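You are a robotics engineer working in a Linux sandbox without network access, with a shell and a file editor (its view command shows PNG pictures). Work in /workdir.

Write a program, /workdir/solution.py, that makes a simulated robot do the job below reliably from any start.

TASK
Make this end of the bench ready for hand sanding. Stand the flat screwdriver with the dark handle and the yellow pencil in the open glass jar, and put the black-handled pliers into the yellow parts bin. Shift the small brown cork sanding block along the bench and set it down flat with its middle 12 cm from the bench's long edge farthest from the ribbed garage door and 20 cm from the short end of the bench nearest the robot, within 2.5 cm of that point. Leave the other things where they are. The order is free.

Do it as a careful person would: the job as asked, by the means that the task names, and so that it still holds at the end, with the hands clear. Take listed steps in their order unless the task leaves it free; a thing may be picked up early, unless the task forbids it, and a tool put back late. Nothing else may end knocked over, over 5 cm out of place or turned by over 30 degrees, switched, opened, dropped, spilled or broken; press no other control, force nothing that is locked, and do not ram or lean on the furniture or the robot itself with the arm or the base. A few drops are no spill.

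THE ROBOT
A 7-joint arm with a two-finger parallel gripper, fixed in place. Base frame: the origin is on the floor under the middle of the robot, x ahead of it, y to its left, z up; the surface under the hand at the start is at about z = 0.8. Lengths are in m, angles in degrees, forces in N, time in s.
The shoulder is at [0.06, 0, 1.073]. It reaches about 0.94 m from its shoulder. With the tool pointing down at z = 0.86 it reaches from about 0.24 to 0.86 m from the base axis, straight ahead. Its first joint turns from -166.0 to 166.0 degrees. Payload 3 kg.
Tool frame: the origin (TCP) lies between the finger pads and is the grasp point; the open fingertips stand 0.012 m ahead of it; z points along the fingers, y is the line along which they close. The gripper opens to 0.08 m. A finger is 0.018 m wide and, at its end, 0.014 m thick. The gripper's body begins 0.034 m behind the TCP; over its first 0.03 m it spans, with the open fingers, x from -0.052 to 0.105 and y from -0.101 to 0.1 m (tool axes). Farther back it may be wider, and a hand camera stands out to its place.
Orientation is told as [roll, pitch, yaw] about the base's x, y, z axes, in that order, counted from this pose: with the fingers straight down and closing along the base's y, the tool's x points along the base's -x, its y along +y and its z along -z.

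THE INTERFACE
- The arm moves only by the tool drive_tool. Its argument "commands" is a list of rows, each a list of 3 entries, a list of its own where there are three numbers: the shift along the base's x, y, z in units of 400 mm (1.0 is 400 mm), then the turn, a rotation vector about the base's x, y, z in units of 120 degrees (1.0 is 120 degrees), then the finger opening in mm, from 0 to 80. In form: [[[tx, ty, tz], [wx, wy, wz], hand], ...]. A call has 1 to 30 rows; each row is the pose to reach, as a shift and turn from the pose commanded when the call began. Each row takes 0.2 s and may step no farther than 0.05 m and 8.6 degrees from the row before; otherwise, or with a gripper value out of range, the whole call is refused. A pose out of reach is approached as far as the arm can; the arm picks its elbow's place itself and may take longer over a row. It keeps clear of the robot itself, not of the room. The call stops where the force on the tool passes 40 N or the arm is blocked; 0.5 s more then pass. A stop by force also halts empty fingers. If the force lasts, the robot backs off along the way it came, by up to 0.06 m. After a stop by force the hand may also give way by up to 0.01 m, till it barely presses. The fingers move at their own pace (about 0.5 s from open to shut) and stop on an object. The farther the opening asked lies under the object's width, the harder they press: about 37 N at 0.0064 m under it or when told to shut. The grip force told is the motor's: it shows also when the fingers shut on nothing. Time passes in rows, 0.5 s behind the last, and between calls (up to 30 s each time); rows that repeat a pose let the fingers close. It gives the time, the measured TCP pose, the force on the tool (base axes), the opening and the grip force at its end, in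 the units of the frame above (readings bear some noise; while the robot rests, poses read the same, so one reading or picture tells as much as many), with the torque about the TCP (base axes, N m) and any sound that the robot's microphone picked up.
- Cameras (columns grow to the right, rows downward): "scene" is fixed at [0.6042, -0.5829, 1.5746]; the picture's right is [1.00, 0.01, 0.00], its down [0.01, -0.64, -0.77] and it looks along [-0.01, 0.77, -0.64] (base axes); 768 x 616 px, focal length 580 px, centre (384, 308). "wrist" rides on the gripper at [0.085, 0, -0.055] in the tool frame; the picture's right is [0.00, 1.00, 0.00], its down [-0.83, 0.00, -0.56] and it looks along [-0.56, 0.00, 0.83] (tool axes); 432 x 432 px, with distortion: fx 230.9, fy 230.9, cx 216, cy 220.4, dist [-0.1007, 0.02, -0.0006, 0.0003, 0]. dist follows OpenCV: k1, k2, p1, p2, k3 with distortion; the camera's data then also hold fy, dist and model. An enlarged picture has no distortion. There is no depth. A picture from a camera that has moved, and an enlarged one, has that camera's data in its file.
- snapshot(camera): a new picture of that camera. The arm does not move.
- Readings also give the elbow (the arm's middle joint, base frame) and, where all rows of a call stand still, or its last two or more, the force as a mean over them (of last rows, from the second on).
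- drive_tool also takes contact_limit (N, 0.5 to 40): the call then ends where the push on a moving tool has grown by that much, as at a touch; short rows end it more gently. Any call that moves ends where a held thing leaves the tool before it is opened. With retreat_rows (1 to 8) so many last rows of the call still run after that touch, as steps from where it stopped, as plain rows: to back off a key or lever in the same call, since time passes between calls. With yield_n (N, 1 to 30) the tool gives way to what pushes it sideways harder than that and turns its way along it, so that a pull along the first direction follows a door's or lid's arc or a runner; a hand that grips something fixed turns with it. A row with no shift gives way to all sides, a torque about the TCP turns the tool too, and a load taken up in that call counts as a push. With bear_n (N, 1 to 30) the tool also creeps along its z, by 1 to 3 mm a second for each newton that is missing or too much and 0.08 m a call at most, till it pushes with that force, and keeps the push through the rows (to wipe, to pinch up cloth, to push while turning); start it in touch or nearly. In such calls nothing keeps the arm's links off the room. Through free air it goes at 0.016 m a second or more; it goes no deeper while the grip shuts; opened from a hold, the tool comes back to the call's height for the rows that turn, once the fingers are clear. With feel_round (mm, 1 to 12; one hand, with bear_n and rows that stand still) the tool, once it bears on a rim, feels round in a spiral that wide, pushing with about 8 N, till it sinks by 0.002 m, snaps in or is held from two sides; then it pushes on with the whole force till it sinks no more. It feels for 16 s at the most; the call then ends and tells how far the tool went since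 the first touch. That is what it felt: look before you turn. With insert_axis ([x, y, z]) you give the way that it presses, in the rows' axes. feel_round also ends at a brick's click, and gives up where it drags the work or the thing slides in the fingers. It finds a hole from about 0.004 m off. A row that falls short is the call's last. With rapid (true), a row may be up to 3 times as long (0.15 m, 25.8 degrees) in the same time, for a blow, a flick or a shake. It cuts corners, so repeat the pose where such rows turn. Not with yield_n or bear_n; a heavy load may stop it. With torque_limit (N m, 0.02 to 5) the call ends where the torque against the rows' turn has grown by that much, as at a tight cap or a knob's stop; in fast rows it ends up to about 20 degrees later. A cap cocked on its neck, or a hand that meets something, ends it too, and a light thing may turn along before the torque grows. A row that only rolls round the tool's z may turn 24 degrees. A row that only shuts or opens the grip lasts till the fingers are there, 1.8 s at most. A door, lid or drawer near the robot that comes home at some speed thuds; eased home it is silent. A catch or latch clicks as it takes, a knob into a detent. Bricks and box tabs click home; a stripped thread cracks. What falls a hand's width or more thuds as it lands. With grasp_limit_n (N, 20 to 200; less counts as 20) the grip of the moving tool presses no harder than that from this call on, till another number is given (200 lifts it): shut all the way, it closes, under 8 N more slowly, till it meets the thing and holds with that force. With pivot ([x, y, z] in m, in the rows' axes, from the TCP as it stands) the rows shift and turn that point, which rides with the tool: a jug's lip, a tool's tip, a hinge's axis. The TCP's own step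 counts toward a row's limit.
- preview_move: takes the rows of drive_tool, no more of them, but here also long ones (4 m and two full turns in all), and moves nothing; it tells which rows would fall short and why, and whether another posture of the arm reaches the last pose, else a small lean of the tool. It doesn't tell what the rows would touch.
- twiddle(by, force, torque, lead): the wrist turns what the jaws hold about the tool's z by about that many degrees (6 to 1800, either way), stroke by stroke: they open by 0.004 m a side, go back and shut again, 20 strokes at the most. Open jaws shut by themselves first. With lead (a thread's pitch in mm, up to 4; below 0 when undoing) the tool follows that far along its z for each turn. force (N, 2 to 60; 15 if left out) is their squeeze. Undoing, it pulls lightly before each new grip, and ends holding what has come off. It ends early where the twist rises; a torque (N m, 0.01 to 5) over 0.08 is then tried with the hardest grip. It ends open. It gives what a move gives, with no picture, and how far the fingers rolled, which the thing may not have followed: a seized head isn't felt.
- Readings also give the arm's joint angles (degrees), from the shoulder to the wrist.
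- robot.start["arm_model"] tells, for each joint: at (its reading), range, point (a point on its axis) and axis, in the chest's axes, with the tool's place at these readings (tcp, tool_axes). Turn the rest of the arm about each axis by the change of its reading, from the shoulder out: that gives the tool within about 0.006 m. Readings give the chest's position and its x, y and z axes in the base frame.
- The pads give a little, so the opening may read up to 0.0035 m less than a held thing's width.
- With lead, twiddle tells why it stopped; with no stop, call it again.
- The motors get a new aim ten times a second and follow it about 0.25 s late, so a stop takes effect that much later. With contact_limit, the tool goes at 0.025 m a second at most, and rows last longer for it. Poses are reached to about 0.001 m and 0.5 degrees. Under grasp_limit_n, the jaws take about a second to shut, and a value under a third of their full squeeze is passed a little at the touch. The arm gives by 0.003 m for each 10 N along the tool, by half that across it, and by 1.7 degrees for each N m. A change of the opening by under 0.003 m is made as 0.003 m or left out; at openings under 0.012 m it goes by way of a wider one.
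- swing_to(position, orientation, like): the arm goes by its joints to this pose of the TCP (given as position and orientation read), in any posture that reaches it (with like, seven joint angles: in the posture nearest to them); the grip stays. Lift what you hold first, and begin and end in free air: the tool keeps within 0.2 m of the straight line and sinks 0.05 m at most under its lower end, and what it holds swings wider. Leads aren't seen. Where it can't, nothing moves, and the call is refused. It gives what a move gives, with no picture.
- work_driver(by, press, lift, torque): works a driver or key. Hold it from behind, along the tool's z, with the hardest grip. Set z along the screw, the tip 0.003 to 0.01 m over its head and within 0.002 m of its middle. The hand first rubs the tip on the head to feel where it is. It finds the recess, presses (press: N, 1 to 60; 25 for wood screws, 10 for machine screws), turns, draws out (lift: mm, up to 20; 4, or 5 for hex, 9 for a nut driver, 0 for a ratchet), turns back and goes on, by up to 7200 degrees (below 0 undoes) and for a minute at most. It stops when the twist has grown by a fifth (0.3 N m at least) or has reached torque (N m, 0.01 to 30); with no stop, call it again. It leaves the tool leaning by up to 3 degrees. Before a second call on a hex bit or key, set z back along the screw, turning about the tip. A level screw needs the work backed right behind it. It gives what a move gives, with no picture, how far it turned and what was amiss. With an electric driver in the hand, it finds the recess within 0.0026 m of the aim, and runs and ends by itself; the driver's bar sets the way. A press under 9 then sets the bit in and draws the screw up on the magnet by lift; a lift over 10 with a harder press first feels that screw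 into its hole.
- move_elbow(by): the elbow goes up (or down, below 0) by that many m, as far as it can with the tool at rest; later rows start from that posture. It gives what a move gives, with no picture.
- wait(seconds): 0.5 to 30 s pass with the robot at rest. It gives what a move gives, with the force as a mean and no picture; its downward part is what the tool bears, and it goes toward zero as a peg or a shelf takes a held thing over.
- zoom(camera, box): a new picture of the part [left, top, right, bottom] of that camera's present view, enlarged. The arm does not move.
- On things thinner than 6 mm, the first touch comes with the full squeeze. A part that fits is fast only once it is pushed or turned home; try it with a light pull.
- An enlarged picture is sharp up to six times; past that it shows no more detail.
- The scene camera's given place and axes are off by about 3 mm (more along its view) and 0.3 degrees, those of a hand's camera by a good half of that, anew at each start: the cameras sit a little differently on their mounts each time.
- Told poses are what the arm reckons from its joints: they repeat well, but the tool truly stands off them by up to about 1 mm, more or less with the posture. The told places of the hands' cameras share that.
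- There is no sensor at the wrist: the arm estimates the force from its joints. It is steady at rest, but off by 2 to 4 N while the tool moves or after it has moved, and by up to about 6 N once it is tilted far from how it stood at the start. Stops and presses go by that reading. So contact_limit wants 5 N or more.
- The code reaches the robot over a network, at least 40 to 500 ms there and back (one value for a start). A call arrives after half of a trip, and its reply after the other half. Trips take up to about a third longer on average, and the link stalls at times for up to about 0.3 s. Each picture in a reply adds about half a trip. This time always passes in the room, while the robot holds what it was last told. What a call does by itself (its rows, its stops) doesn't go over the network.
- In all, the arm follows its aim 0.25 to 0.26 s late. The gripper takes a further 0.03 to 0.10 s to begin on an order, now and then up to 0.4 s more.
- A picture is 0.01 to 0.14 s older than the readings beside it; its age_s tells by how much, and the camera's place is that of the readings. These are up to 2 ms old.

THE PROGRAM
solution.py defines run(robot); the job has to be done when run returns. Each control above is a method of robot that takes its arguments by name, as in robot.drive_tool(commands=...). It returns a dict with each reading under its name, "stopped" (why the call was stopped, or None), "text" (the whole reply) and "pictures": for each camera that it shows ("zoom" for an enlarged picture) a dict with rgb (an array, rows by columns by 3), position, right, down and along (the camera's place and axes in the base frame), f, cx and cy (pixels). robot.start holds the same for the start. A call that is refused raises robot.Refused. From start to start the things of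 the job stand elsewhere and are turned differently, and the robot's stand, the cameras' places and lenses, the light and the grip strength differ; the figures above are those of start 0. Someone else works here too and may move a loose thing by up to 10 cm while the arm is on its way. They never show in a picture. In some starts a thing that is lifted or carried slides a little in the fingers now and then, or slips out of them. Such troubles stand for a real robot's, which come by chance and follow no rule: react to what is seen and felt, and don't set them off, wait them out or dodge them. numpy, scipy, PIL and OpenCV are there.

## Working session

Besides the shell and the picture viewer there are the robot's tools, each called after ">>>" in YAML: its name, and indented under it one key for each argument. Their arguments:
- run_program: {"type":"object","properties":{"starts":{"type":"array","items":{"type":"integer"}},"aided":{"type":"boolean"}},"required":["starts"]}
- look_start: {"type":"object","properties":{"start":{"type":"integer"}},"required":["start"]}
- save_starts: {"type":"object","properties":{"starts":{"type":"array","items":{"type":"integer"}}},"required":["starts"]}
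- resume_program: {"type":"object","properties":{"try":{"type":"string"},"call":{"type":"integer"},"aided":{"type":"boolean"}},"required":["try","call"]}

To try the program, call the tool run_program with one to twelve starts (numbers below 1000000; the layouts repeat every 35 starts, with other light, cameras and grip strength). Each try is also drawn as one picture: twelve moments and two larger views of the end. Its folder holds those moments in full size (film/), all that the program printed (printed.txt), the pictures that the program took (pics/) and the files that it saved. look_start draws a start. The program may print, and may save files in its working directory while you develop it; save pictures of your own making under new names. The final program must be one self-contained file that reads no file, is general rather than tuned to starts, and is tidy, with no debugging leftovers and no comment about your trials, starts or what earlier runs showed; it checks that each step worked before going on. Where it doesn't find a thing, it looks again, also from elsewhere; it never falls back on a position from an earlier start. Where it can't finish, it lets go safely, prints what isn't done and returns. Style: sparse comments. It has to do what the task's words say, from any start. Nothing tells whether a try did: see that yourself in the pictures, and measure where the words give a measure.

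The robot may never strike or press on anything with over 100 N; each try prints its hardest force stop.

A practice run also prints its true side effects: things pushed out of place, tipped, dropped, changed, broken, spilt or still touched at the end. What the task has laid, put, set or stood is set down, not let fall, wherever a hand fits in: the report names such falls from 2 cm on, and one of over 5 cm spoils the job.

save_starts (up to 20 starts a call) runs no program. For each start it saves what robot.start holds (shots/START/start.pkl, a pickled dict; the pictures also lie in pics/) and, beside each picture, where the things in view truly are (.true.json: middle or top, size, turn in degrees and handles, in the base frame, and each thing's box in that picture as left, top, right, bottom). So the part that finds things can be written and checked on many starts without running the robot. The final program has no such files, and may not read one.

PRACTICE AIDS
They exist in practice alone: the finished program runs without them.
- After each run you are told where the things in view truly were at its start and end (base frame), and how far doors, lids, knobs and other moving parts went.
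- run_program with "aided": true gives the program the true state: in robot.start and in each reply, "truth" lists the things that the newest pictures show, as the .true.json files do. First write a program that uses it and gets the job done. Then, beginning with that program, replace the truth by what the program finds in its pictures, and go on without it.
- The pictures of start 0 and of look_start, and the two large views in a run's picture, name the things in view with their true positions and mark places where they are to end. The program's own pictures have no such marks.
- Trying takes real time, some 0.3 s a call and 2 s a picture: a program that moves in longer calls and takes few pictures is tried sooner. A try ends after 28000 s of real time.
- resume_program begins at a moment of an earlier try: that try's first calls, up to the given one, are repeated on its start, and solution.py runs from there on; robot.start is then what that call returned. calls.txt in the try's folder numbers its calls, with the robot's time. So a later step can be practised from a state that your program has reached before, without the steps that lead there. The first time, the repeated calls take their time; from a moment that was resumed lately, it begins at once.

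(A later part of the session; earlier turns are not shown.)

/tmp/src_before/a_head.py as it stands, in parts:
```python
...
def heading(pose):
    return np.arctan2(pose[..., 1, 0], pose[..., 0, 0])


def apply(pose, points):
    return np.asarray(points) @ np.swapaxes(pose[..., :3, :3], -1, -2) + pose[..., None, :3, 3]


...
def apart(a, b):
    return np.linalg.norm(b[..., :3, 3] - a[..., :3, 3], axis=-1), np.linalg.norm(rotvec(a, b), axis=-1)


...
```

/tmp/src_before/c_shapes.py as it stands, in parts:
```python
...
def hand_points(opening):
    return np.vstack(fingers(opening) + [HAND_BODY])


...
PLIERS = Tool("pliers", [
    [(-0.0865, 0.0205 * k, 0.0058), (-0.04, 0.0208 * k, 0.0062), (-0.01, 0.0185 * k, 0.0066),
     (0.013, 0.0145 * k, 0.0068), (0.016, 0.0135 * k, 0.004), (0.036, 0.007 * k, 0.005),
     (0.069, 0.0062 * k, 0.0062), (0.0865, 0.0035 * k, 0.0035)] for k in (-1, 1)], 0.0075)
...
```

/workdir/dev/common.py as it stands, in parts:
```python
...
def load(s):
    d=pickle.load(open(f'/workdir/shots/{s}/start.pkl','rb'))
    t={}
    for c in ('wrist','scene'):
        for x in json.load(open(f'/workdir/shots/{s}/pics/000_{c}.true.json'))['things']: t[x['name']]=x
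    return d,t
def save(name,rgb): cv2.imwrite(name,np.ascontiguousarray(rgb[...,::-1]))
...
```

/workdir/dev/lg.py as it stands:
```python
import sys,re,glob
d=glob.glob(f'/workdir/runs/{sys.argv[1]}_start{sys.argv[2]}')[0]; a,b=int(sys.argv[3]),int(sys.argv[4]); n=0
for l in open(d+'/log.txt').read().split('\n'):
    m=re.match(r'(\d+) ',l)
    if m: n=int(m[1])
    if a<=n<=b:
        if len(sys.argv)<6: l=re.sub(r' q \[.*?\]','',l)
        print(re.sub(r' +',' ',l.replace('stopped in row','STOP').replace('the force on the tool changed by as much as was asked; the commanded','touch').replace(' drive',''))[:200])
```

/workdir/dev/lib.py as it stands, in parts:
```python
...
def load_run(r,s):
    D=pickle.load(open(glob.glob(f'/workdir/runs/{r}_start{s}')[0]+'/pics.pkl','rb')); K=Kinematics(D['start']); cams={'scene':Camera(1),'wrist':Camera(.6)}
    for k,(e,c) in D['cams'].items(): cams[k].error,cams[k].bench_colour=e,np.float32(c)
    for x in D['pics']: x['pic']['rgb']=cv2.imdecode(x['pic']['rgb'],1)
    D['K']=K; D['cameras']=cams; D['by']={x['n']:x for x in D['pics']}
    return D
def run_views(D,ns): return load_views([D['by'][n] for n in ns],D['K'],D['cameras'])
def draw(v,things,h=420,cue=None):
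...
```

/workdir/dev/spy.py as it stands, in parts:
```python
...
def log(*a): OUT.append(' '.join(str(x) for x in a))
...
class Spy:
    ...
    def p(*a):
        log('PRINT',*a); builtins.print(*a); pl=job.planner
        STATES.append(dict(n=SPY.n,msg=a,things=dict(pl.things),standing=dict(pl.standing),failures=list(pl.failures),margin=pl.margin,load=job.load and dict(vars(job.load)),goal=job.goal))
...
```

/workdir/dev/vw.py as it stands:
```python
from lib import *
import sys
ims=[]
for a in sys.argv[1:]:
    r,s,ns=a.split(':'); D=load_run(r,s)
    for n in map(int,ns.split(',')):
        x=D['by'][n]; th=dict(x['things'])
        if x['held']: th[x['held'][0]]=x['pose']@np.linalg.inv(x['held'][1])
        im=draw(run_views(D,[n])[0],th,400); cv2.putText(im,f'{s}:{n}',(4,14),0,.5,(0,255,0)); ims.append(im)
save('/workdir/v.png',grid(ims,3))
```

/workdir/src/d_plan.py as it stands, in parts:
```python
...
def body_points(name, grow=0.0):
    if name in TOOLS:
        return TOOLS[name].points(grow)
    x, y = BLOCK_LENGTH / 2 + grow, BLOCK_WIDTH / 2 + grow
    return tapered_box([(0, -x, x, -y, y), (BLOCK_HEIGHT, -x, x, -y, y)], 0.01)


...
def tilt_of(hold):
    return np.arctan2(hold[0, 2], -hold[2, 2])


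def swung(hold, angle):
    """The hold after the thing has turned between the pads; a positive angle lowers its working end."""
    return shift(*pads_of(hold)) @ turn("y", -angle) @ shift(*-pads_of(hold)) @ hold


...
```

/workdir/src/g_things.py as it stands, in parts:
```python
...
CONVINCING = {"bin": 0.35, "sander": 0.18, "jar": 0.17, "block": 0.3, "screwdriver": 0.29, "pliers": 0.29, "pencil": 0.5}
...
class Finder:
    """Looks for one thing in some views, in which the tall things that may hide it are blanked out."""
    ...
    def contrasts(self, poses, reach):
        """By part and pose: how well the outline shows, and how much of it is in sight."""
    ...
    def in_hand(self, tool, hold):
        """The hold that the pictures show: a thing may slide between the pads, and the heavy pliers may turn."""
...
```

View /workdir/runs/023_start111/film.png

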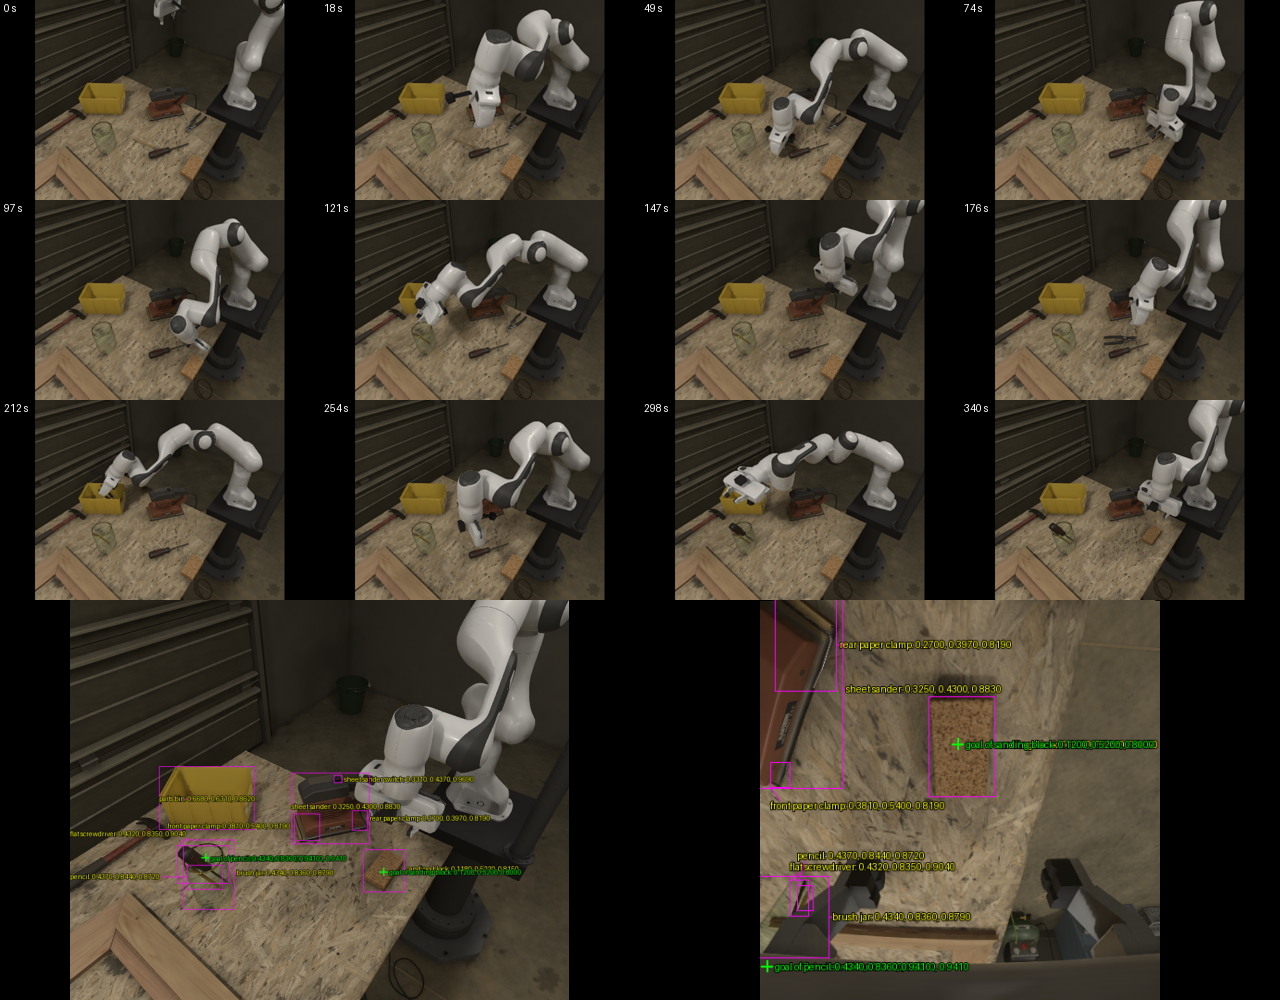

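```bash
cd /workdir/dev && python vw.py 023:108:118,119,121,122,124,125,130,131,135; python lg.py 023 115 84 135 | cut -c1-150
```

```text
84 194.9 [0.572, -0.19, 0.813] F 0.8 op 0.0543 
85 196.5 [0.572, -0.19, 0.832] F -2.8 op 0.0543 
86 200.2 [0.572, -0.19, 1.098] F -2.1 op 0.0543 
 hold pliers [-67. -0. 6.] 180 -> [-67. -0. 6.] 180
== put_in cpu 27
89 208.8 [0.746, 0.024, 1.11] F -2.0 op 0.0541 
90 214.7 [0.894, 0.209, 1.119] F -1.4 op 0.0541 
 see bin [0.906 0.219 0.8 ] -59 [0.72 0.72 1.36]
 hold pliers [-67. -0. 6.] 180 -> [-64. 0. 21.] 169
93 218.0 [0.895, 0.208, 1.129] F -1.8 op 0.0541 
94 220.3 [0.856, 0.241, 1.11] F -1.1 op 0.0541 
 see bin [0.906 0.219 0.8 ] -59 [0.74 0.74 1.66]
 hold pliers [-64. 0. 21.] 169 -> [-64. 0. 21.] 169
97 224.1 [0.856, 0.241, 0.991] F -1.7 op 0.0541 
98 226.1 [0.857, 0.241, 0.968] F 1.0 op 0.0541 
99 232.8 [0.896, 0.22, 0.948] F 0.9 op 0.0543 STOP 29: touch po 
100 234.6 [0.896, 0.22, 0.948] F 0.8 op 0.0541 
101 236.4 [0.899, 0.218, 0.948] F 1.0 op 0.0541 STOP 5: touch pos 
102 238.2 [0.899, 0.218, 0.947] F 0.4 op 0.0541 
103 239.8 [0.9, 0.218, 0.946] F -0.2 op 0.0541 STOP 4: touch pos 
104 241.6 [0.9, 0.218, 0.947] F -0.4 op 0.0541 
 put pliers: cost 0.0081 left 0.036
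 see bin [0.886 0.229 0.8 ] -59 [0.82 0.01 1.27]
107 244.9 [0.9, 0.217, 0.965] F -2.4 op 0.0541 
108 247.4 [0.9, 0.217, 1.116] F -2.2 op 0.0541 
109 249.7 [0.836, 0.251, 1.13] F -2.0 op 0.0541 
 see bin [0.886 0.229 0.8 ] -59 [0.7 0.68 1.42]
 hold pliers [-64. 0. 21.] 169 -> [-64. 0. 21.] 169
112 253.8 [0.836, 0.252, 0.992] F -0.7 op 0.0541 
113 255.9 [0.836, 0.252, 0.967] F 0.1 op 0.0541 
114 258.3 [0.844, 0.247, 0.964] F -1.1 op 0.0541 STOP 8: touch pos 
115 260.0 [0.844, 0.247, 0.964] F -0.9 op 0.0541 
116 262.1 [0.849, 0.245, 0.962] F 0.9 op 0.0541 STOP 5: touch pos 
117 263.8 [0.849, 0.245, 0.962] F 1.5 op 0.0541 
118 265.4 [0.849, 0.245, 0.96] F -0.5 op 0.0541 STOP 4: touch pos 
119 267.1 [0.85, 0.245, 0.961] F -0.9 op 0.0541 
 put pliers: cost 0.0075 left 0.073
 see bin [0.897 0.222 0.8 ] -59 [0.84 0.01 1.31]
122 270.5 [0.849, 0.244, 0.979] F -3.2 op 0.0541 
123 273.2 [0.849, 0.245, 1.127] F -1.2 op 0.0541 
124 274.8 [0.857, 0.227, 1.13] F -1.5 op 0.0541 
 see bin [0.896 0.222 0.8 ] -59 [0.7 0.69 1.4 ]
 hold pliers [-64. 0. 21.] 169 -> [-64. 0. 21.] 169
127 278.7 [0.858, 0.227, 0.992] F -0.9 op 0.0541 
128 281.0 [0.858, 0.227, 0.972] F -1.7 op 0.0541 STOP 3: touch pos 
129 282.7 [0.858, 0.227, 0.973] F -0.6 op 0.0541 
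130 285.8 [0.868, 0.221, 0.964] F 4.4 op 0.0541 STOP 11: touch po 
131 287.6 [0.867, 0.221, 0.964] F 3.7 op 0.0541 
132 289.6 [0.87, 0.221, 0.961] F 0.8 op 0.0541 STOP 5: touch pos 
133 291.3 [0.87, 0.22, 0.961] F 2.1 op 0.0541 
134 293.1 [0.871, 0.219, 0.959] F 1.2 op 0.0541 STOP 4: touch pos 
135 294.8 [0.871, 0.219, 0.96] F 0.3 op 0.0541 
 put pliers: cost 0.0081 left 0.072
 see bin [0.906 0.214 0.8 ] -60 [0.85 0.21 1.27]
PRINT pliers: the pliers did not go down into the bin
== put_aside cpu 30
== lay cpu 30
```

View /workdir/v.png

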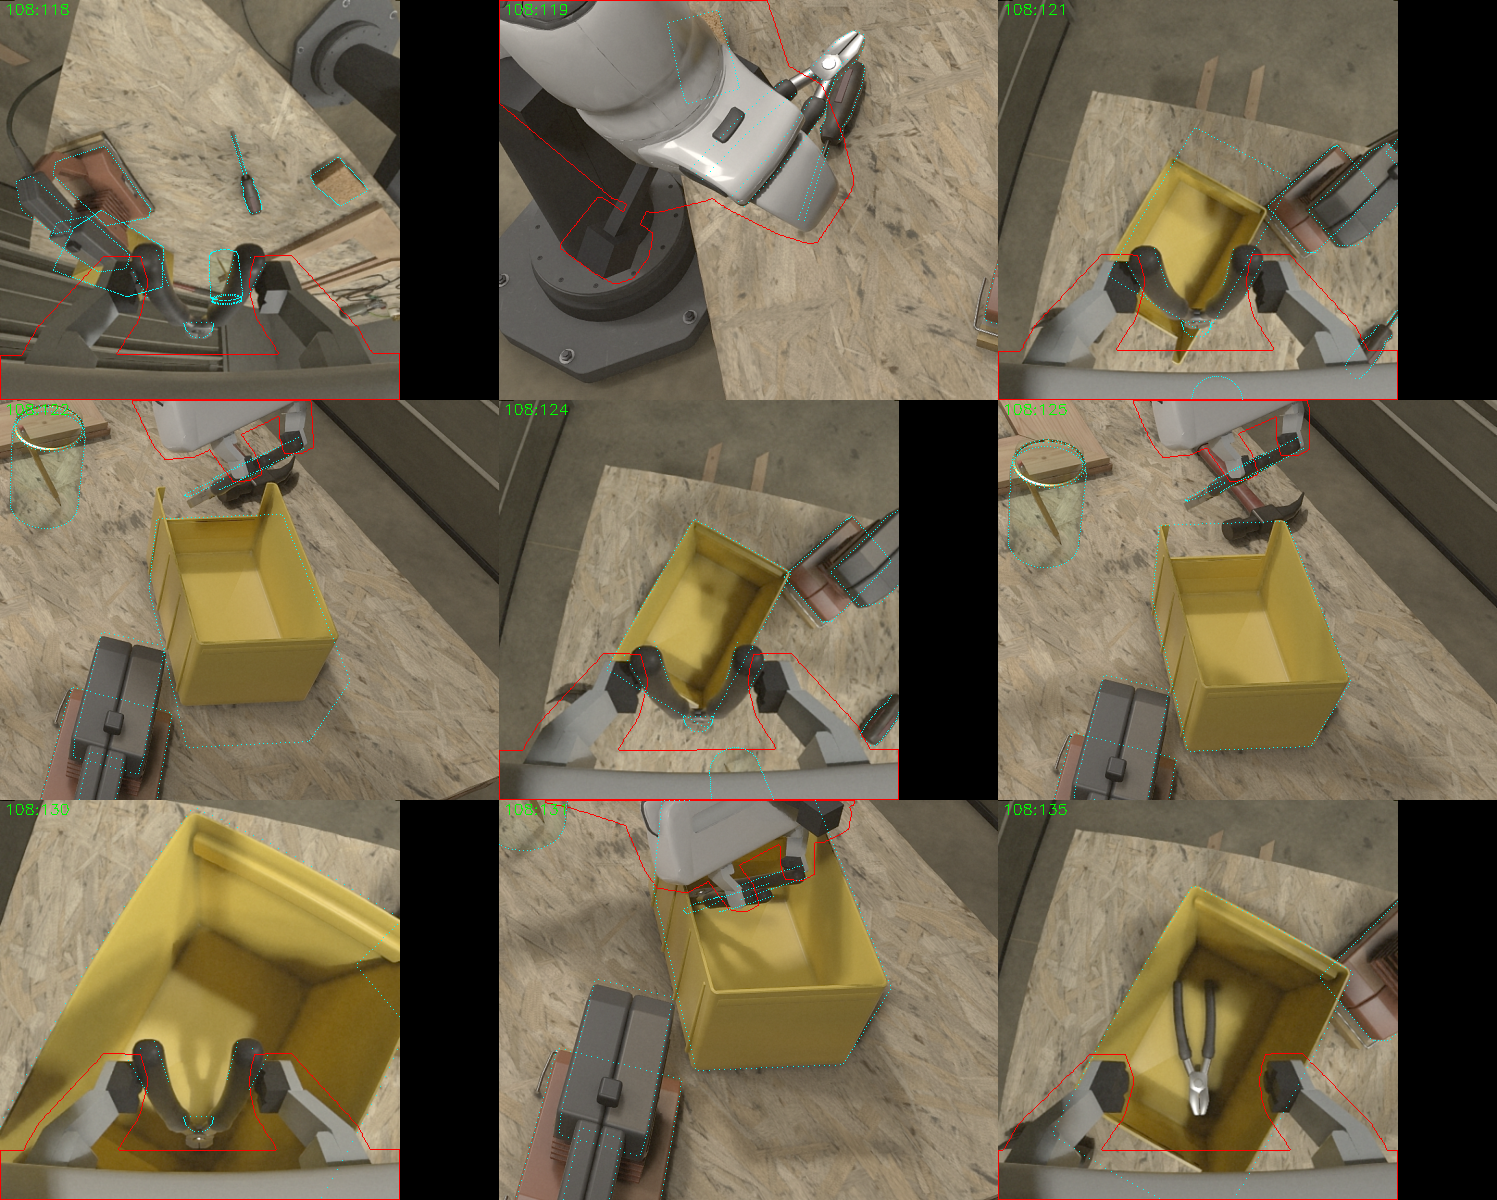

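```bash
cd /workdir/dev && python sum.py 012 013 014 015 016 017 022 | grep -o "^0[0-9]*_start[0-9]*\|(g[0-9]* l[0-9]*) \(<[^>]*> \)*\[drop[^]]*\]" | paste -sd' ' | sed 's/ 0\([0-9][0-9]_start\)/\n0\1/g'; cat > rel.py <<'E'
from lib import *
import sys
# belief about the pliers at release
for d in sorted(sum([glob.glob(f'/workdir/runs/{p}*') for p in sys.argv[1:]],[])):
    r,s=d.split('/')[-1].split('_start')
    try: D=pickle.load(open(d+'/pics.pkl','rb'))
    except Exception: continue
    P=[x for x in D['pics'] if x['held'] and x['held'][0]=='pliers' and 'bin' in x['things']]
    P=[x for x in P if x['pose'][2,3]<1.0 and apart(x['pose'],x['things']['bin'])[0]<.25]
    if not P: continue
    x=P[-1]; p=x['pose']@np.linalg.inv(x['held'][1]); nose=apply(p,[(PLIERS.reach,0,0)])[0]; nb=apply(np.linalg.inv(x['things']['bin']),nose[None])[0]
    t=x['truth'].get('pliers'); H=apply(np.linalg.inv(x['things']['bin'])@x['pose'],hand_points(x['opening']))
    print(r,s,x['n'],'slope %.0f roll %.0f'%(np.degrees(np.arcsin(-p[2,0])),np.degrees(np.arcsin(p[2,1]))),'centre z %.0f'%((p[2,3]-.812)*1000),'nose',(nb*1000).round(),t and ('true z %.0f tilt %s'%((t['centre'][2]-.812)*1000,t['tilt'])))
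E
python rel.py 013 017 022 023
```

```text
012_start70
012_start71
012_start72 (g8 l1) [drop 55 t1]
012_start73 (g8 l2) [drop 66 t1]
012_start74 (g6 l1) [drop 45 t1]
012_start75 (g6 l1) [drop 53 t1]
012_start78 (g6 l1) [drop 45 t1]
012_start79
012_start80
012_start81 (g5 l0) [drop 42 t1]
013_start74 (g6 l1) [drop 42 t1]
013_start76
013_start77 (g6 l1) [drop 52 t1]
013_start82 (g6 l11) [drop 56 t1]
013_start83
013_start84
013_start85 (g7 l1) [drop 53 t1]
013_start86 (g8 l2) [drop 59 t1]
013_start88
013_start89 (g6 l1) [drop 46 t1]
013_start90 (g6 l1) [drop 53 t1]
014_start87 (g6 l1) [drop 41 t1]
014_start91 (g8 l1) [drop 58 t1]
017_start92 (g5 l1) [drop 42 t1]
017_start93 (g6 l0) [drop 41 t1]
017_start94 (g7 l1) [drop 53 t1]
017_start95
017_start96
017_start97
017_start98
017_start99 (g6 l1) [drop 46 t1]
017_start100 (g6 l0) [drop 41 t1]
017_start101 (g6 l2) [drop 49 t1]
017_start102 (g7 l1) [drop 53 t1]
017_start103 (g6 l0) [drop 42 t1]
022_start96 (g7 l2) [drop 53 t1]
022_start97
013 74 93 slope 40 roll 0 centre z 36 nose [68.  0. -8.] true z 42 tilt 32
013 76 127 slope 55 roll -0 centre z 55 nose [67. 17. -4.] true z 58 tilt 47
013 77 93 slope 47 roll -0 centre z 49 nose [70. -0. -2.] true z 52 tilt 41
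013 82 66 slope 49 roll 0 centre z 55 nose [ 54. -19.   2.] true z 56 tilt 45
013 83 118 slope 62 roll 0 centre z 71 nose [76. 20.  6.] true z 68 tilt 58
013 84 95 slope 62 roll -0 centre z 66 nose [ 50. -18.   1.] true z 67 tilt 57
013 85 97 slope 49 roll 0 centre z 48 nose [ 49. -17.  -5.] true z 53 tilt 41
013 86 151 slope 55 roll 0 centre z 55 nose [64. 16. -4.] true z 59 tilt 47
013 89 65 slope 44 roll -0 centre z 41 nose [68. -0. -7.] true z 46 tilt 36
013 90 96 slope 49 roll -0 centre z 48 nose [ 48. -18.  -5.] true z 53 tilt 42
017 100 85 slope 55 roll -0 centre z 24 nose [ 39.  -1. -34.] true z 41 tilt 32
017 101 122 slope 59 roll 0 centre z 32 nose [ 36.  -1. -30.] true z 49 tilt 38
017 102 110 slope 48 roll -0 centre z 48 nose [70. 33. -5.] true z 53 tilt 41
017 103 79 slope 74 roll 0 centre z 25 nose [ -0.   0. -46.] true z 42 tilt 35
017 92 79 slope 40 roll 0 centre z 36 nose [-68.   0.  -8.] true z 42 tilt 32
017 93 108 slope 40 roll -0 centre z 35 nose [48. -1. -8.] true z 41 tilt 32
017 94 89 slope 49 roll 0 centre z 47 nose [ 68. -33.  -6.] true z 53 tilt 42
017 95 134 slope 55 roll -0 centre z 56 nose [ 67. -32.  -3.] true z 61 tilt 50
017 97 110 slope 69 roll 0 centre z 71 nose [49.  4.  2.] true z 72 tilt 65
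017 98 78 slope 54 roll 11 centre z 55 nose [ 68. -12.  -4.] true z 58 tilt 49
017 99 127 slope 44 roll -0 centre z 41 nose [68. -0. -7.] true z 46 tilt 36
022 96 124 slope 49 roll 0 centre z 48 nose [70. 34. -5.] true z 53 tilt 42
022 97 102 slope 77 roll -0 centre z 76 nose [44. 15.  3.] true z 75 tilt 71
023 104 109 slope 48 roll 12 centre z 54 nose [-55.  17.   2.] None
023 105 121 slope 62 roll 0 centre z 67 nose [ 72. -35.   3.] None
023 106 120 slope 69 roll -7 centre z 68 nose [49. 27. -0.] None
023 107 131 slope 48 roll -12 centre z 47 nose [-49. -12.  -5.] None
023 108 131 slope 55 roll -0 centre z 61 nose [-76. -37.   2.] None
023 109 67 slope 40 roll 0 centre z 36 nose [-69.  -1.  -8.] None
023 110 71 slope 44 roll 0 centre z 40 nose [67.  1. -8.] None
023 111 127 slope 55 roll 0 centre z 52 nose [68.  0. -6.] None
023 112 98 slope 55 roll -0 centre z 56 nose [ 48. -33.  -3.] None
023 113 69 slope 88 roll 0 centre z 13 nose [ 45.  -0. -62.] None
023 114 137 slope 75 roll -11 centre z 77 nose [-50.  -6.   5.] None
023 115 192 slope 62 roll 0 centre z 63 nose [-46. -33.  -2.] None
```

```bash
cd /workdir/dev && grep "see bin" ../runs/023_start108/log.txt | head -5; sed -n 126,135p ../runs/023_start108/calls.txt; cp ../solution.py /tmp/dev_build.py; cat > ../solution.py <<'E'
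import numpy as np
DZ=0.0
def run(robot):
    print([ (t['name'],t['centre'],t.get('tilt')) for t in robot.start.get('truth',[]) if t['name'] in('pliers','parts bin')])
    def go(dz,g,n=3):
        o=robot.drive_tool(commands=[[[0,0,dz/.4*(k+1)/n],[0,0,0],g] for k in range(n)])
        print(dz,g,o['position'],o['wrist_force'],o['opening'],o['stopped'],o.get('sound'),[ (t['name'],t['centre'],t.get('tilt')) for t in o.get('truth',[]) if t['name'] in('pliers',)])
    if DZ: go(DZ,0)
    go(0,66,4); go(.02,66); go(.06,66)
E
```

```text
   see bin [0.9   0.194 0.8  ] -63  [0.65]
   see bin [0.899 0.192 0.8  ] -64  [0.35 0.32 0.31]
   see bin [0.888 0.21  0.8  ] -69  [0.3  0.32 0.31]
   see bin [0.89  0.205 0.8  ] -68  [0.3  0.32 0.31]
   see bin [0.918 0.145 0.8  ] -62  [0.43 0.22 0.43]
126 237.8 s drive_tool
127 239.6 s drive_tool
128 244.1 s drive_tool
129 245.4 s drive_tool
130 245.5 s snapshot
131 245.7 s zoom
132 247.3 s drive_tool
133 248.5 s drive_tool
134 249.7 s drive_tool
135 249.8 s snapshot
```

>>> resume_program:
  try: "023_start108"
  call: 131
  aided: true

```text
start 108: the program ran to its end; ended at 250 s after 3 calls; force stops 0; side effects: bench pliers was dropped, not set down; pliers was let fall 6 cm into its place; picture: runs/024_start108/film.png
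truly, at the start (base frame, m): flat screwdriver middle [0.562, -0.048, 0.813], turned -78.0 degrees; brush jar middle [0.628, 0.297, 0.879], turned 36.0 degrees; pencil middle [0.622, 0.07, 0.804], turned -32.0 degrees; pliers middle [0.627, -0.229, 0.808], turned -149.0 degrees; parts bin middle [0.901, 0.196, 0.862], turned -153.0 degrees; sanding block middle [0.364, -0.005, 0.815], turned -45.0 degrees; bench top top [0.127, 0.75, 0.8], turned -45.0 degrees
truly, at the end (base frame, m): flat screwdriver middle [0.562, -0.048, 0.813], turned -78.0 degrees; brush jar middle [0.628, 0.297, 0.879], turned 36.0 degrees; pencil middle [0.622, 0.295, 0.872], turned 121.0 degrees; pliers middle [0.902, 0.212, 0.812], turned 149.0 degrees; parts bin middle [0.901, 0.196, 0.862], turned -152.0 degrees; sanding block middle [0.364, -0.005, 0.815], turned -45.0 degrees; front paper clamp middle [0.807, 0.015, 0.819], turned to -0.0 degrees (shut 0.0, open 70.0); sheet sander switch middle [0.844, -0.093, 0.969], slid to 0.0 (shut 0.0, open 0.01); sheet sander middle [0.845, -0.102, 0.883], turned 97.0 degrees; claw hammer middle [0.789, 0.559, 0.813], turned -45.0 degrees; rear paper clamp middle [0.829, -0.165, 0.819], turned to -0.0 degrees (shut 0.0, open 70.0)
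truly, parts that move: sheet sander switch slides from 0 (shut) to 10 (open) mm: 0 at the start, 0 to 0 on the way, 0 at the end; rear paper clamp turns from 0 (shut) to 70 (open) degrees: -0 at the start, -0 to -0 on the way, -0 at the end; front paper clamp turns from 0 (shut) to 70 (open) degrees: -0 at the start, -0 to -0 on the way, -0 at the end
[('pliers', [0.873, 0.228, 0.873], 49), ('parts bin', [0.9, 0.197, 0.863], 0)]
0 66 [0.8985, 0.2024, 0.928] [0.8, -0.4, -1.3] 0.0664 None None [('pliers', [0.902, 0.212, 0.812], 1)]
0.02 66 [0.8986, 0.2026, 0.948] [0.7, 0.6, -1.9] 0.0664 None None [('pliers', [0.902, 0.212, 0.812], 1)]
0.06 66 [0.8987, 0.2027, 1.0081] [0.1, -0.2, -1.8] 0.0664 None None [('pliers', [0.902, 0.212, 0.812], 1)]
```

```bash
cd /workdir && sed -i 's/^DZ=.*/DZ=-0.003/' solution.py
```

```text
(no output)
```

>>> resume_program:
  try: "023_start108"
  call: 131
  aided: true

```text
start 108: the program ran to its end; ended at 252 s after 4 calls; force stops 0; side effects: none; picture: runs/025_start108/film.png
truly, at the start (base frame, m): flat screwdriver middle [0.562, -0.048, 0.813], turned -78.0 degrees; brush jar middle [0.628, 0.297, 0.879], turned 36.0 degrees; pencil middle [0.622, 0.07, 0.804], turned -32.0 degrees; pliers middle [0.627, -0.229, 0.808], turned -149.0 degrees; parts bin middle [0.901, 0.196, 0.862], turned -153.0 degrees; sanding block middle [0.364, -0.005, 0.815], turned -45.0 degrees; bench top top [0.127, 0.75, 0.8], turned -45.0 degrees
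truly, at the end (base frame, m): flat screwdriver middle [0.562, -0.048, 0.813], turned -78.0 degrees; brush jar middle [0.628, 0.297, 0.879], turned 36.0 degrees; pencil middle [0.622, 0.295, 0.872], turned 121.0 degrees; pliers middle [0.903, 0.213, 0.812], turned 149.0 degrees; parts bin middle [0.9, 0.197, 0.863], turned -152.0 degrees; sanding block middle [0.364, -0.005, 0.815], turned -45.0 degrees; front paper clamp middle [0.807, 0.015, 0.819], turned to -0.0 degrees (shut 0.0, open 70.0); sheet sander switch middle [0.844, -0.093, 0.969], slid to 0.0 (shut 0.0, open 0.01); sheet sander middle [0.845, -0.102, 0.883], turned 97.0 degrees; claw hammer middle [0.789, 0.559, 0.813], turned -45.0 degrees; rear paper clamp middle [0.829, -0.165, 0.819], turned to -0.0 degrees (shut 0.0, open 70.0)
truly, parts that move: front paper clamp turns from 0 (shut) to 70 (open) degrees: -0 at the start, -0 to -0 on the way, -0 at the end; sheet sander switch slides from 0 (shut) to 10 (open) mm: 0 at the start, 0 to 0 on the way, 0 at the end; rear paper clamp turns from 0 (shut) to 70 (open) degrees: -0 at the start, -0 to -0 on the way, -0 at the end
[('pliers', [0.873, 0.228, 0.873], 49), ('parts bin', [0.9, 0.197, 0.863], 0)]
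-0.003 0 [0.899, 0.2022, 0.9276] [2.4, -1.7, 1.3] 0.0544 None None [('pliers', [0.874, 0.228, 0.872], 49)]
0 66 [0.899, 0.2021, 0.9276] [0.5, -0.3, -1.2] 0.0664 None None [('pliers', [0.903, 0.213, 0.812], 1)]
0.02 66 [0.8983, 0.202, 0.9448] [1.9, -0.2, -1.8] 0.0664 None None [('pliers', [0.903, 0.213, 0.812], 1)]
0.06 66 [0.8983, 0.2023, 1.0056] [0.8, -0.5, -1.5] 0.0664 None None [('pliers', [0.903, 0.213, 0.812], 1)]
```

```bash
cd /workdir/dev && python vw.py 023:115:87,88,91,92,95,96,105,106,120,121,136,137
```

```text
(no output)
```

View /workdir/v.png

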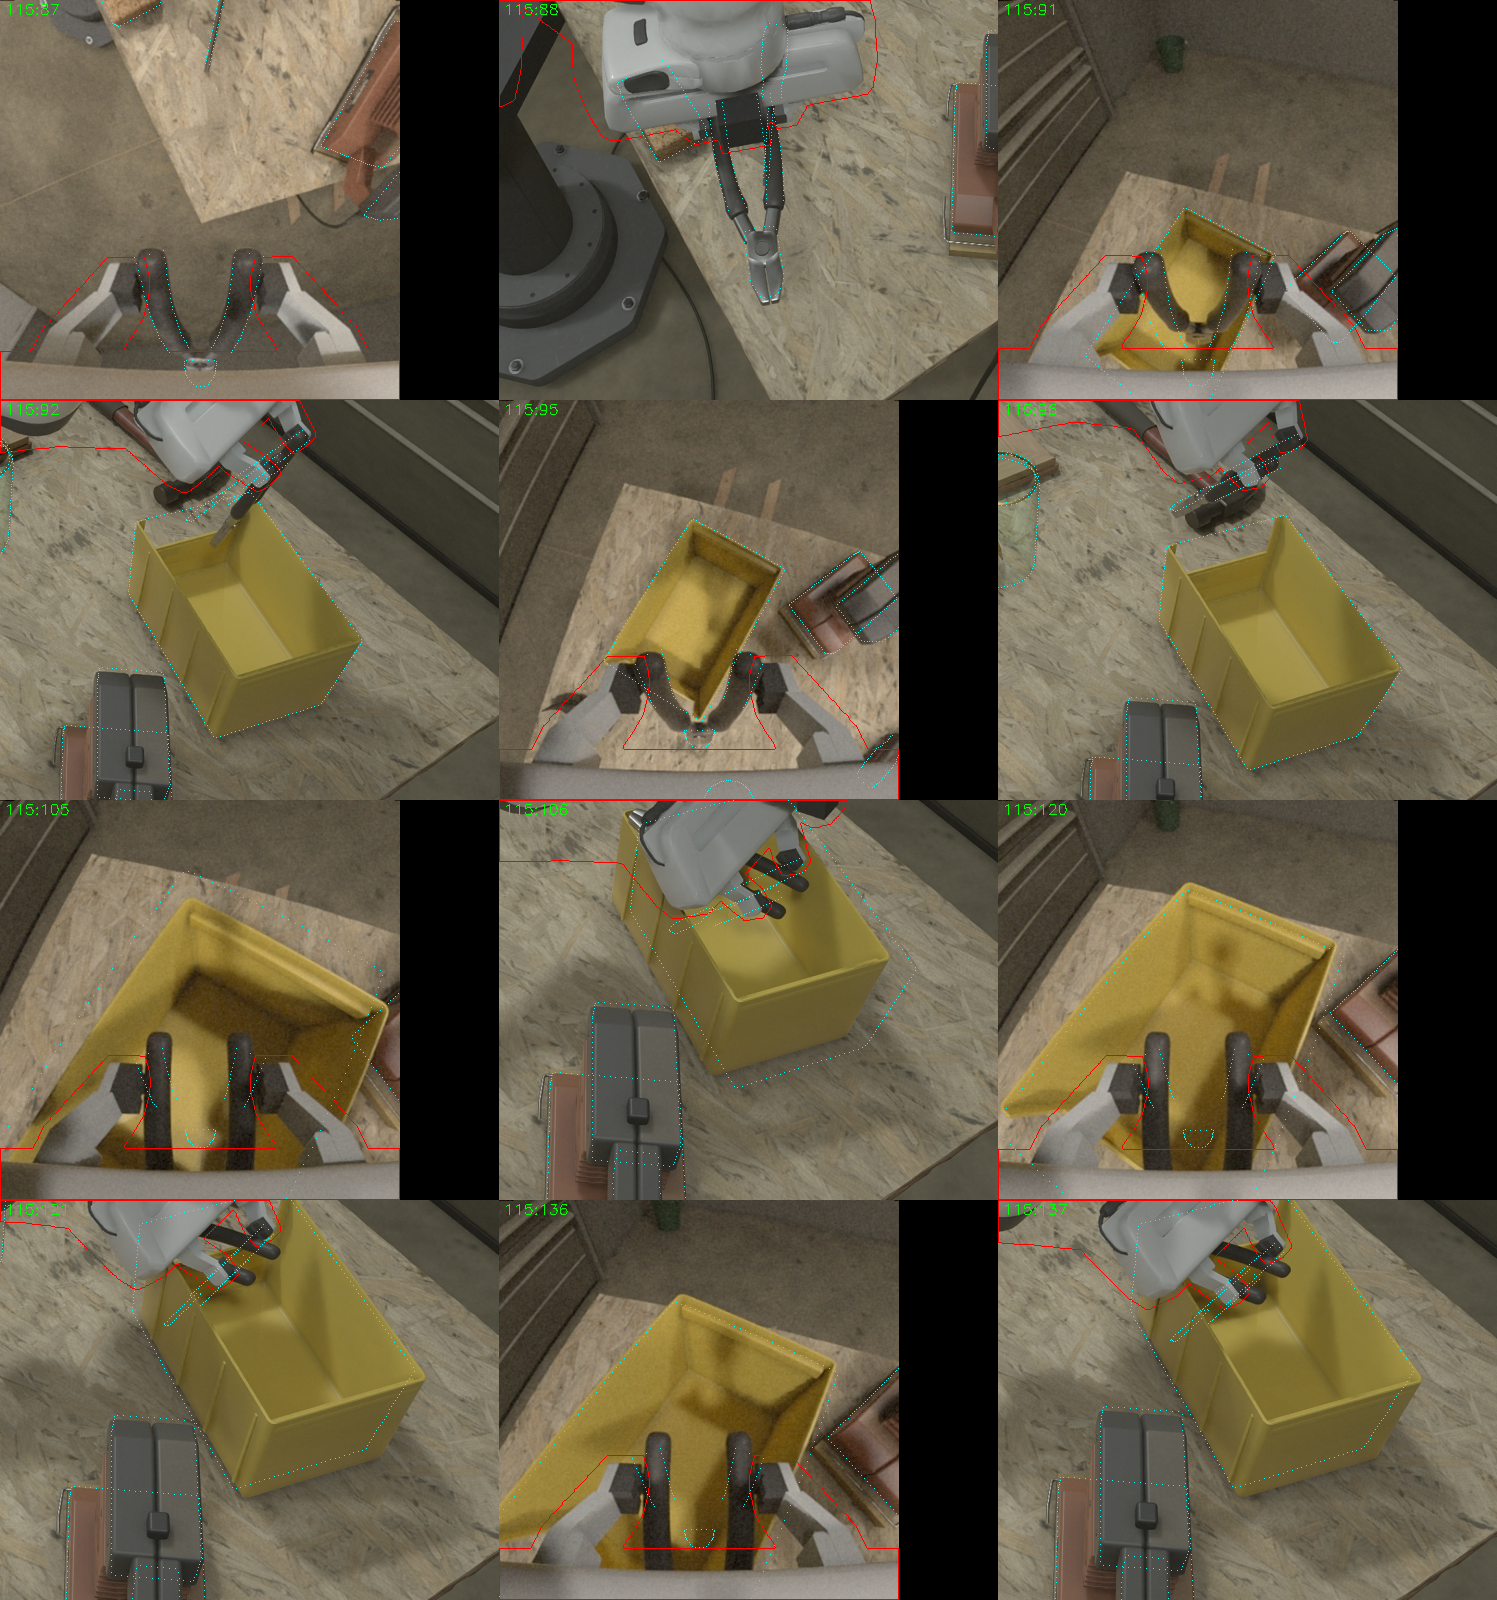

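```bash
cd /workdir/dev && cat > t_ref.py <<'E'
from lib import *
import re
TN={'pencil':'pencil','screwdriver':'flat screwdriver','pliers':'pliers','block':'sanding block','jar':'brush jar','bin':'parts bin','sander':'sheet sander'}
for f in sorted(glob.glob('/workdir/runs/01[3-7]*/log.txt')+glob.glob('/workdir/runs/02[23]*/log.txt')):
    known={}; n=0; step=''
    for l in open(f):
        m=re.match(r'(\d+) ',l)
        if m: n=m[1]
        if l.startswith('=='): step=' '.join(l.split()[1:3])
        m=re.match(r'\s+see (\w+) \[(.*?)\] (-?\d+) (?:err \[(.*?)\])? ?\[(.*?)\]',l)
        if not m: continue
        name=m[1]; p=np.array(m[2].split(),float); sc=np.array(m[5].split(),float)
        if len(sc)==1: known[name]=p; continue
        lk,bef,sight=sc; d=np.linalg.norm(p-known.get(name,p))
        if lk>max(CONVINCING[name],bef+.05+5*min(d,.02)):
            if d>.006 and name not in step: print(f.split('/')[-2],n,step,'|',name,'moved %.0f'%(d*1000),'err',m[4],sc)
            known[name]=p
E
python t_ref.py | cut -c1-150
```

```text
013_start74 40 lay cpu | pencil moved 252 err -1. -0. [0.88 0.59 2.09]
013_start76 40 lay cpu | pencil moved 313 err -0. -0. [0.89 0.71 2.1 ]
013_start83 39 lay cpu | pencil moved 220 err  1. -1. [0.9  0.65 1.99]
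013_start84 129 confirm screwdriver | block moved 28 err -24.  18. [0.48 0.26 0.75]
013_start84 129 confirm screwdriver | block moved 27 err -2.  2. [0.5  0.32 1.2 ]
013_start84 157 lay cpu | block moved 388 err -1.  0. [0.78 0.62 2.08]
013_start86 39 lay cpu | pencil moved 254 err -1. -0. [0.9  0.47 2.03]
013_start88 87 lay cpu | sander moved 6 err -1.  1. [0.36 0.13 0.66]
014_start87 206 lay cpu | block moved 380 err -2.  1. [0.83 0.66 2.09]
017_start101 24 take pencil | sander moved 13 err -9. 10. [0.29 0.12 0.3 ]
017_start101 54 lay cpu | sander moved 14 err 2. 1. [0.34 0.15 1.38]
017_start101 231 lay cpu | block moved 387 err  2. -1. [0.9  0.52 2.13]
017_start103 77 put_in cpu | bin moved 9 err 1. 1. [0.57 0.21 0.92]
017_start92 50 take pliers | screwdriver moved 13 err -10.  -2. [0.45 0.28 0.41]
017_start93 43 lay cpu | pencil moved 145 err  1. -2. [0.9  0.38 2.09]
017_start94 56 take pliers | screwdriver moved 11 err  9. -6. [0.39 0.15 0.47]
017_start99 100 lay cpu | pliers moved 297 err  0. -8. [0.53 0.27 2.04]
022_start96 43 lay cpu | pencil moved 176 err  3. -2. [0.85 0.5  2.01]
023_start107 40 lay cpu | pencil moved 250 err None [0.89 0.56 2.11]
023_start108 61 put_in cpu | bin moved 52 err None [0.43 0.22 0.43]
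023_start108 120 put_in cpu | bin moved 53 err None [0.64 0.11 1.53]
023_start109 41 confirm pencil | block moved 13 err None [0.44 0.3  0.79]
023_start109 73 take screwdriver | block moved 11 err None [0.57 0.29 0.91]
023_start109 129 lay cpu | block moved 399 err None [0.84 0.21 2.07]
023_start111 39 lay cpu | pencil moved 304 err None [0.9  0.39 2.09]
023_start114 202 lay cpu | block moved 385 err None [0.83 0.5  1.72]
023_start115 104 put_in cpu | bin moved 22 err None [0.82 0.01 1.27]
023_start115 119 put_in cpu | bin moved 13 err None [0.84 0.01 1.31]
023_start115 135 put_in cpu | bin moved 12 err None [0.85 0.21 1.27]
```

```bash
cd /workdir/dev && cat > t_ih.py <<'E'
from lib import *
D=load_run('023',115)
for n in (91,95,105,110,120,125,136):
    V=run_views(D,[n,n+1]); x=D['by'][n]; hold=x['held'][1]; f=Finder('pliers',V,{})
    A=np.radians(np.arange(-110,111,10)); P=np.array([x['pose']@np.linalg.inv(swung(hold,a)) for a in A])
    c,am=f.contrasts(P,.0025)
    print(n,'tilt now %.0f'%np.degrees(tilt_of(hold)),'->%.0f'%np.degrees(tilt_of(f.in_hand(x['pose'],hold))))
    print('  ang ',' '.join('%4d'%round(a) for a in np.degrees(A)))
    for t,r in (('hand',c[0]),('head',c[1]),('am0 ',am[0]),('am1 ',am[1])): print('  '+t,' '.join('%4d'%round(100*a) for a in r))
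E
python t_ih.py; python vw.py 023:115:110,111,125,126,139,140
```

```text
91 tilt now 0 ->11
  ang  -110 -100  -90  -80  -70  -60  -50  -40  -30  -20  -10    0   10   20   30   40   50   60   70   80   90  100  110
  hand   -4   13   12   18   15   17   13   10    5    7    0    3   43   14  -11   -9   -6   -5  -13   -7   -2    2    5
  head    0    0    0    0    0    0    0    0    0    0   -2   -1    1   -1    0    0    0    0    4    0    2   -1    0
  am0    21   28   32   30   36   43   43   47   47   49   77   99   69   49   60   73   75   90  141  152  156  154  146
  am1     0    0    0    0    0    0    0    0    0    0  102  120  200  240  240  240  240  240  240  240  240  240  240
95 tilt now 11 ->11
  ang  -110 -100  -90  -80  -70  -60  -50  -40  -30  -20  -10    0   10   20   30   40   50   60   70   80   90  100  110
  hand   15   14   17   11   10   -3   -6   -8   -9    4    9   47    4    8    4   -7   -1   -3   -6   -5   -8   -5   -9
  head    0    0    0    0    0    0    0    0    1    1   10   19    8   -1    2    0    0    0    0    0    0    2    4
  am0    24   26   26   36   39   45   49   56   54   69   96   66   49   47   56   69   92  139  156  152  152  144  144
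  am1     0    0    0    0    0    0    0    0   14   32   64  222  240  240  240  240  240  240  240  240  240  240  240
105 tilt now 11 ->11
  ang  -110 -100  -90  -80  -70  -60  -50  -40  -30  -20  -10    0   10   20   30   40   50   60   70   80   90  100  110
  hand   19   23   28   39   47   67   63   65   45   22   -3   11   -3   -1   -2   -4    0   11   22   25   19    7    4
  head    0    0    0    0    0    0    0    0    0    0    0    0    0    0    0    0    0    0    0    0    0   -1   -1
  am0    24   26   26   41   39   43   47   56   58   69   94   54   45   45   51   71   92  137  156  152  152  144  144
  am1     0    0    0    0    0    0    0    0    0    0   18  169  240  240  240  240  240  240  240  240  240  240  240
110 tilt now 11 ->11
  ang  -110 -100  -90  -80  -70  -60  -50  -40  -30  -20  -10    0   10   20   30   40   50   60   70   80   90  100  110
  hand   13   23   23   20   12   32   43   54   34   11  -12   -4   -8    0   -6   -1    0   -6   12   15   22   11   -4
  head    0    0    0    0    0    0    0    0    1   -5   -1    3   -1    2   -1    0    0    0    2    3    2    0   -1
  am0    32   34   32   45   49   49   47   49   64   84  114   73   62   75   77   77   92  141  159  154  150  144  141
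  am1     0    0    0    0    0    0    0    0   74  120  120  215  240  240  240  240  240  240  240  240  240  240  240
120 tilt now 11 ->11
  ang  -110 -100  -90  -80  -70  -60  -50  -40  -30  -20  -10    0   10   20   30   40   50   60   70   80   90  100  110
  hand   14   29   32   32   33   42   64   57   45   14   -3    7   -1   -5   -5   -6    4    7   16   18   22   12    8
  head    0    0    0    0    0    0    0    0    0    0    0    0    0    0    0    0    0    0    0    0    0    0   -1
  am0    26   32   32   41   47   51   58   60   58   84  114   66   47   60   75   75   92  141  159  159  154  144  148
  am1     0    0    0    0    0    0    0    0    0   11  120  222  240  240  240  240  240  240  240  240  240  240  240
125 tilt now 11 ->11
  ang  -110 -100  -90  -80  -70  -60  -50  -40  -30  -20  -10    0   10   20   30   40   50   60   70   80   90  100  110
  hand   17   26   26   22   13   34   49   57   40   15   -9    4   -3   -4  -10  -12    4   -1   10   13   16   12   -1
  head    0    0    0    0    0    0    0    0   -5    0    0    0    4    0    0    0    0    1    2    3    1    4   -2
  am0    32   32   34   43   49   49   47   49   66   88  116   73   56   71   77   77   94  141  159  154  150  144  141
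  am1     0    0    0    0    0    0    0    0   46  120  120  218  240  240  240  240  240  240  240  240  240  240  240
136 tilt now 11 ->11
  ang  -110 -100  -90  -80  -70  -60  -50  -40  -30  -20  -10    0   10   20   30   40   50   60   70   80   90  100  110
  hand   14   29   33   30   34   43   62   63   48   19   -2    6    0   -4   -4   -7    0    7   17   16   22   12    8
  head    0    0    0    0    0    0    0    0    0    0    0    0    0    0    0    0    0    0    0    0    0    0   -1
  am0    26   32   32   41   45   51   54   60   56   73  114   66   47   58   73   75   92  141  159  159  154  144  148
  am1     0    0    0    0    0    0    0    0    0    0  120  222  240  240  240  240  240  240  240  240  240  240  240Traceback (most recent call last):
  File "/workdir/dev/vw.py", line 7, in <module>
    x=D['by'][n]; th=dict(x['things'])
      ~~~~~~~^^^
KeyError: 139
```

```bash
cd /workdir/dev && cat > t_x.py <<'E'
from lib import *
D=load_run('023',115); x=D['by'][95]; th=x['things']; hold=x['held'][1]; B=np.linalg.inv(th['bin'])
p=B@x['pose']@np.linalg.inv(hold)
print('slope',np.degrees(np.arcsin(-p[2,0])),'bearing',np.degrees(heading(p)),'roll',np.degrees(np.arcsin(p[2,1])))
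print('nose',apply(p,[(PLIERS.reach,0,0)]).round(4),'tcp',(B@x['pose'])[:3,3].round(4))
P=apply(p,body_points('pliers')); print(P.min(0).round(4),P.max(0).round(4))
print('bin',th['bin'][:3,3],np.degrees(heading(th['bin'])))
V=run_views(D,[95,96]); ims=[]
for v in V:
    im=draw(v,{'pliers':x['pose']@np.linalg.inv(hold),'bin':th['bin']},900); ims.append(im)
V=run_views(D,[105,106]); x=D['by'][105]
save('/workdir/v.png',np.hstack([ims[0][400:,200:700],ims[1][:500,250:750],draw(V[1],{},900)[:500,200:700]]))
E
python t_x.py
```

```text
slope 54.0122579622449 bearing -149.88753831196217 roll -0.2204739152364089
nose [[-0.117  -0.0735  0.1812]] tcp [-0.0447 -0.0316  0.3096]
[-0.1218 -0.0797  0.1791] [-0.0158  0.0004  0.3247]
bin [0.90592794 0.21947803 0.8       ] -58.512608579145386
```

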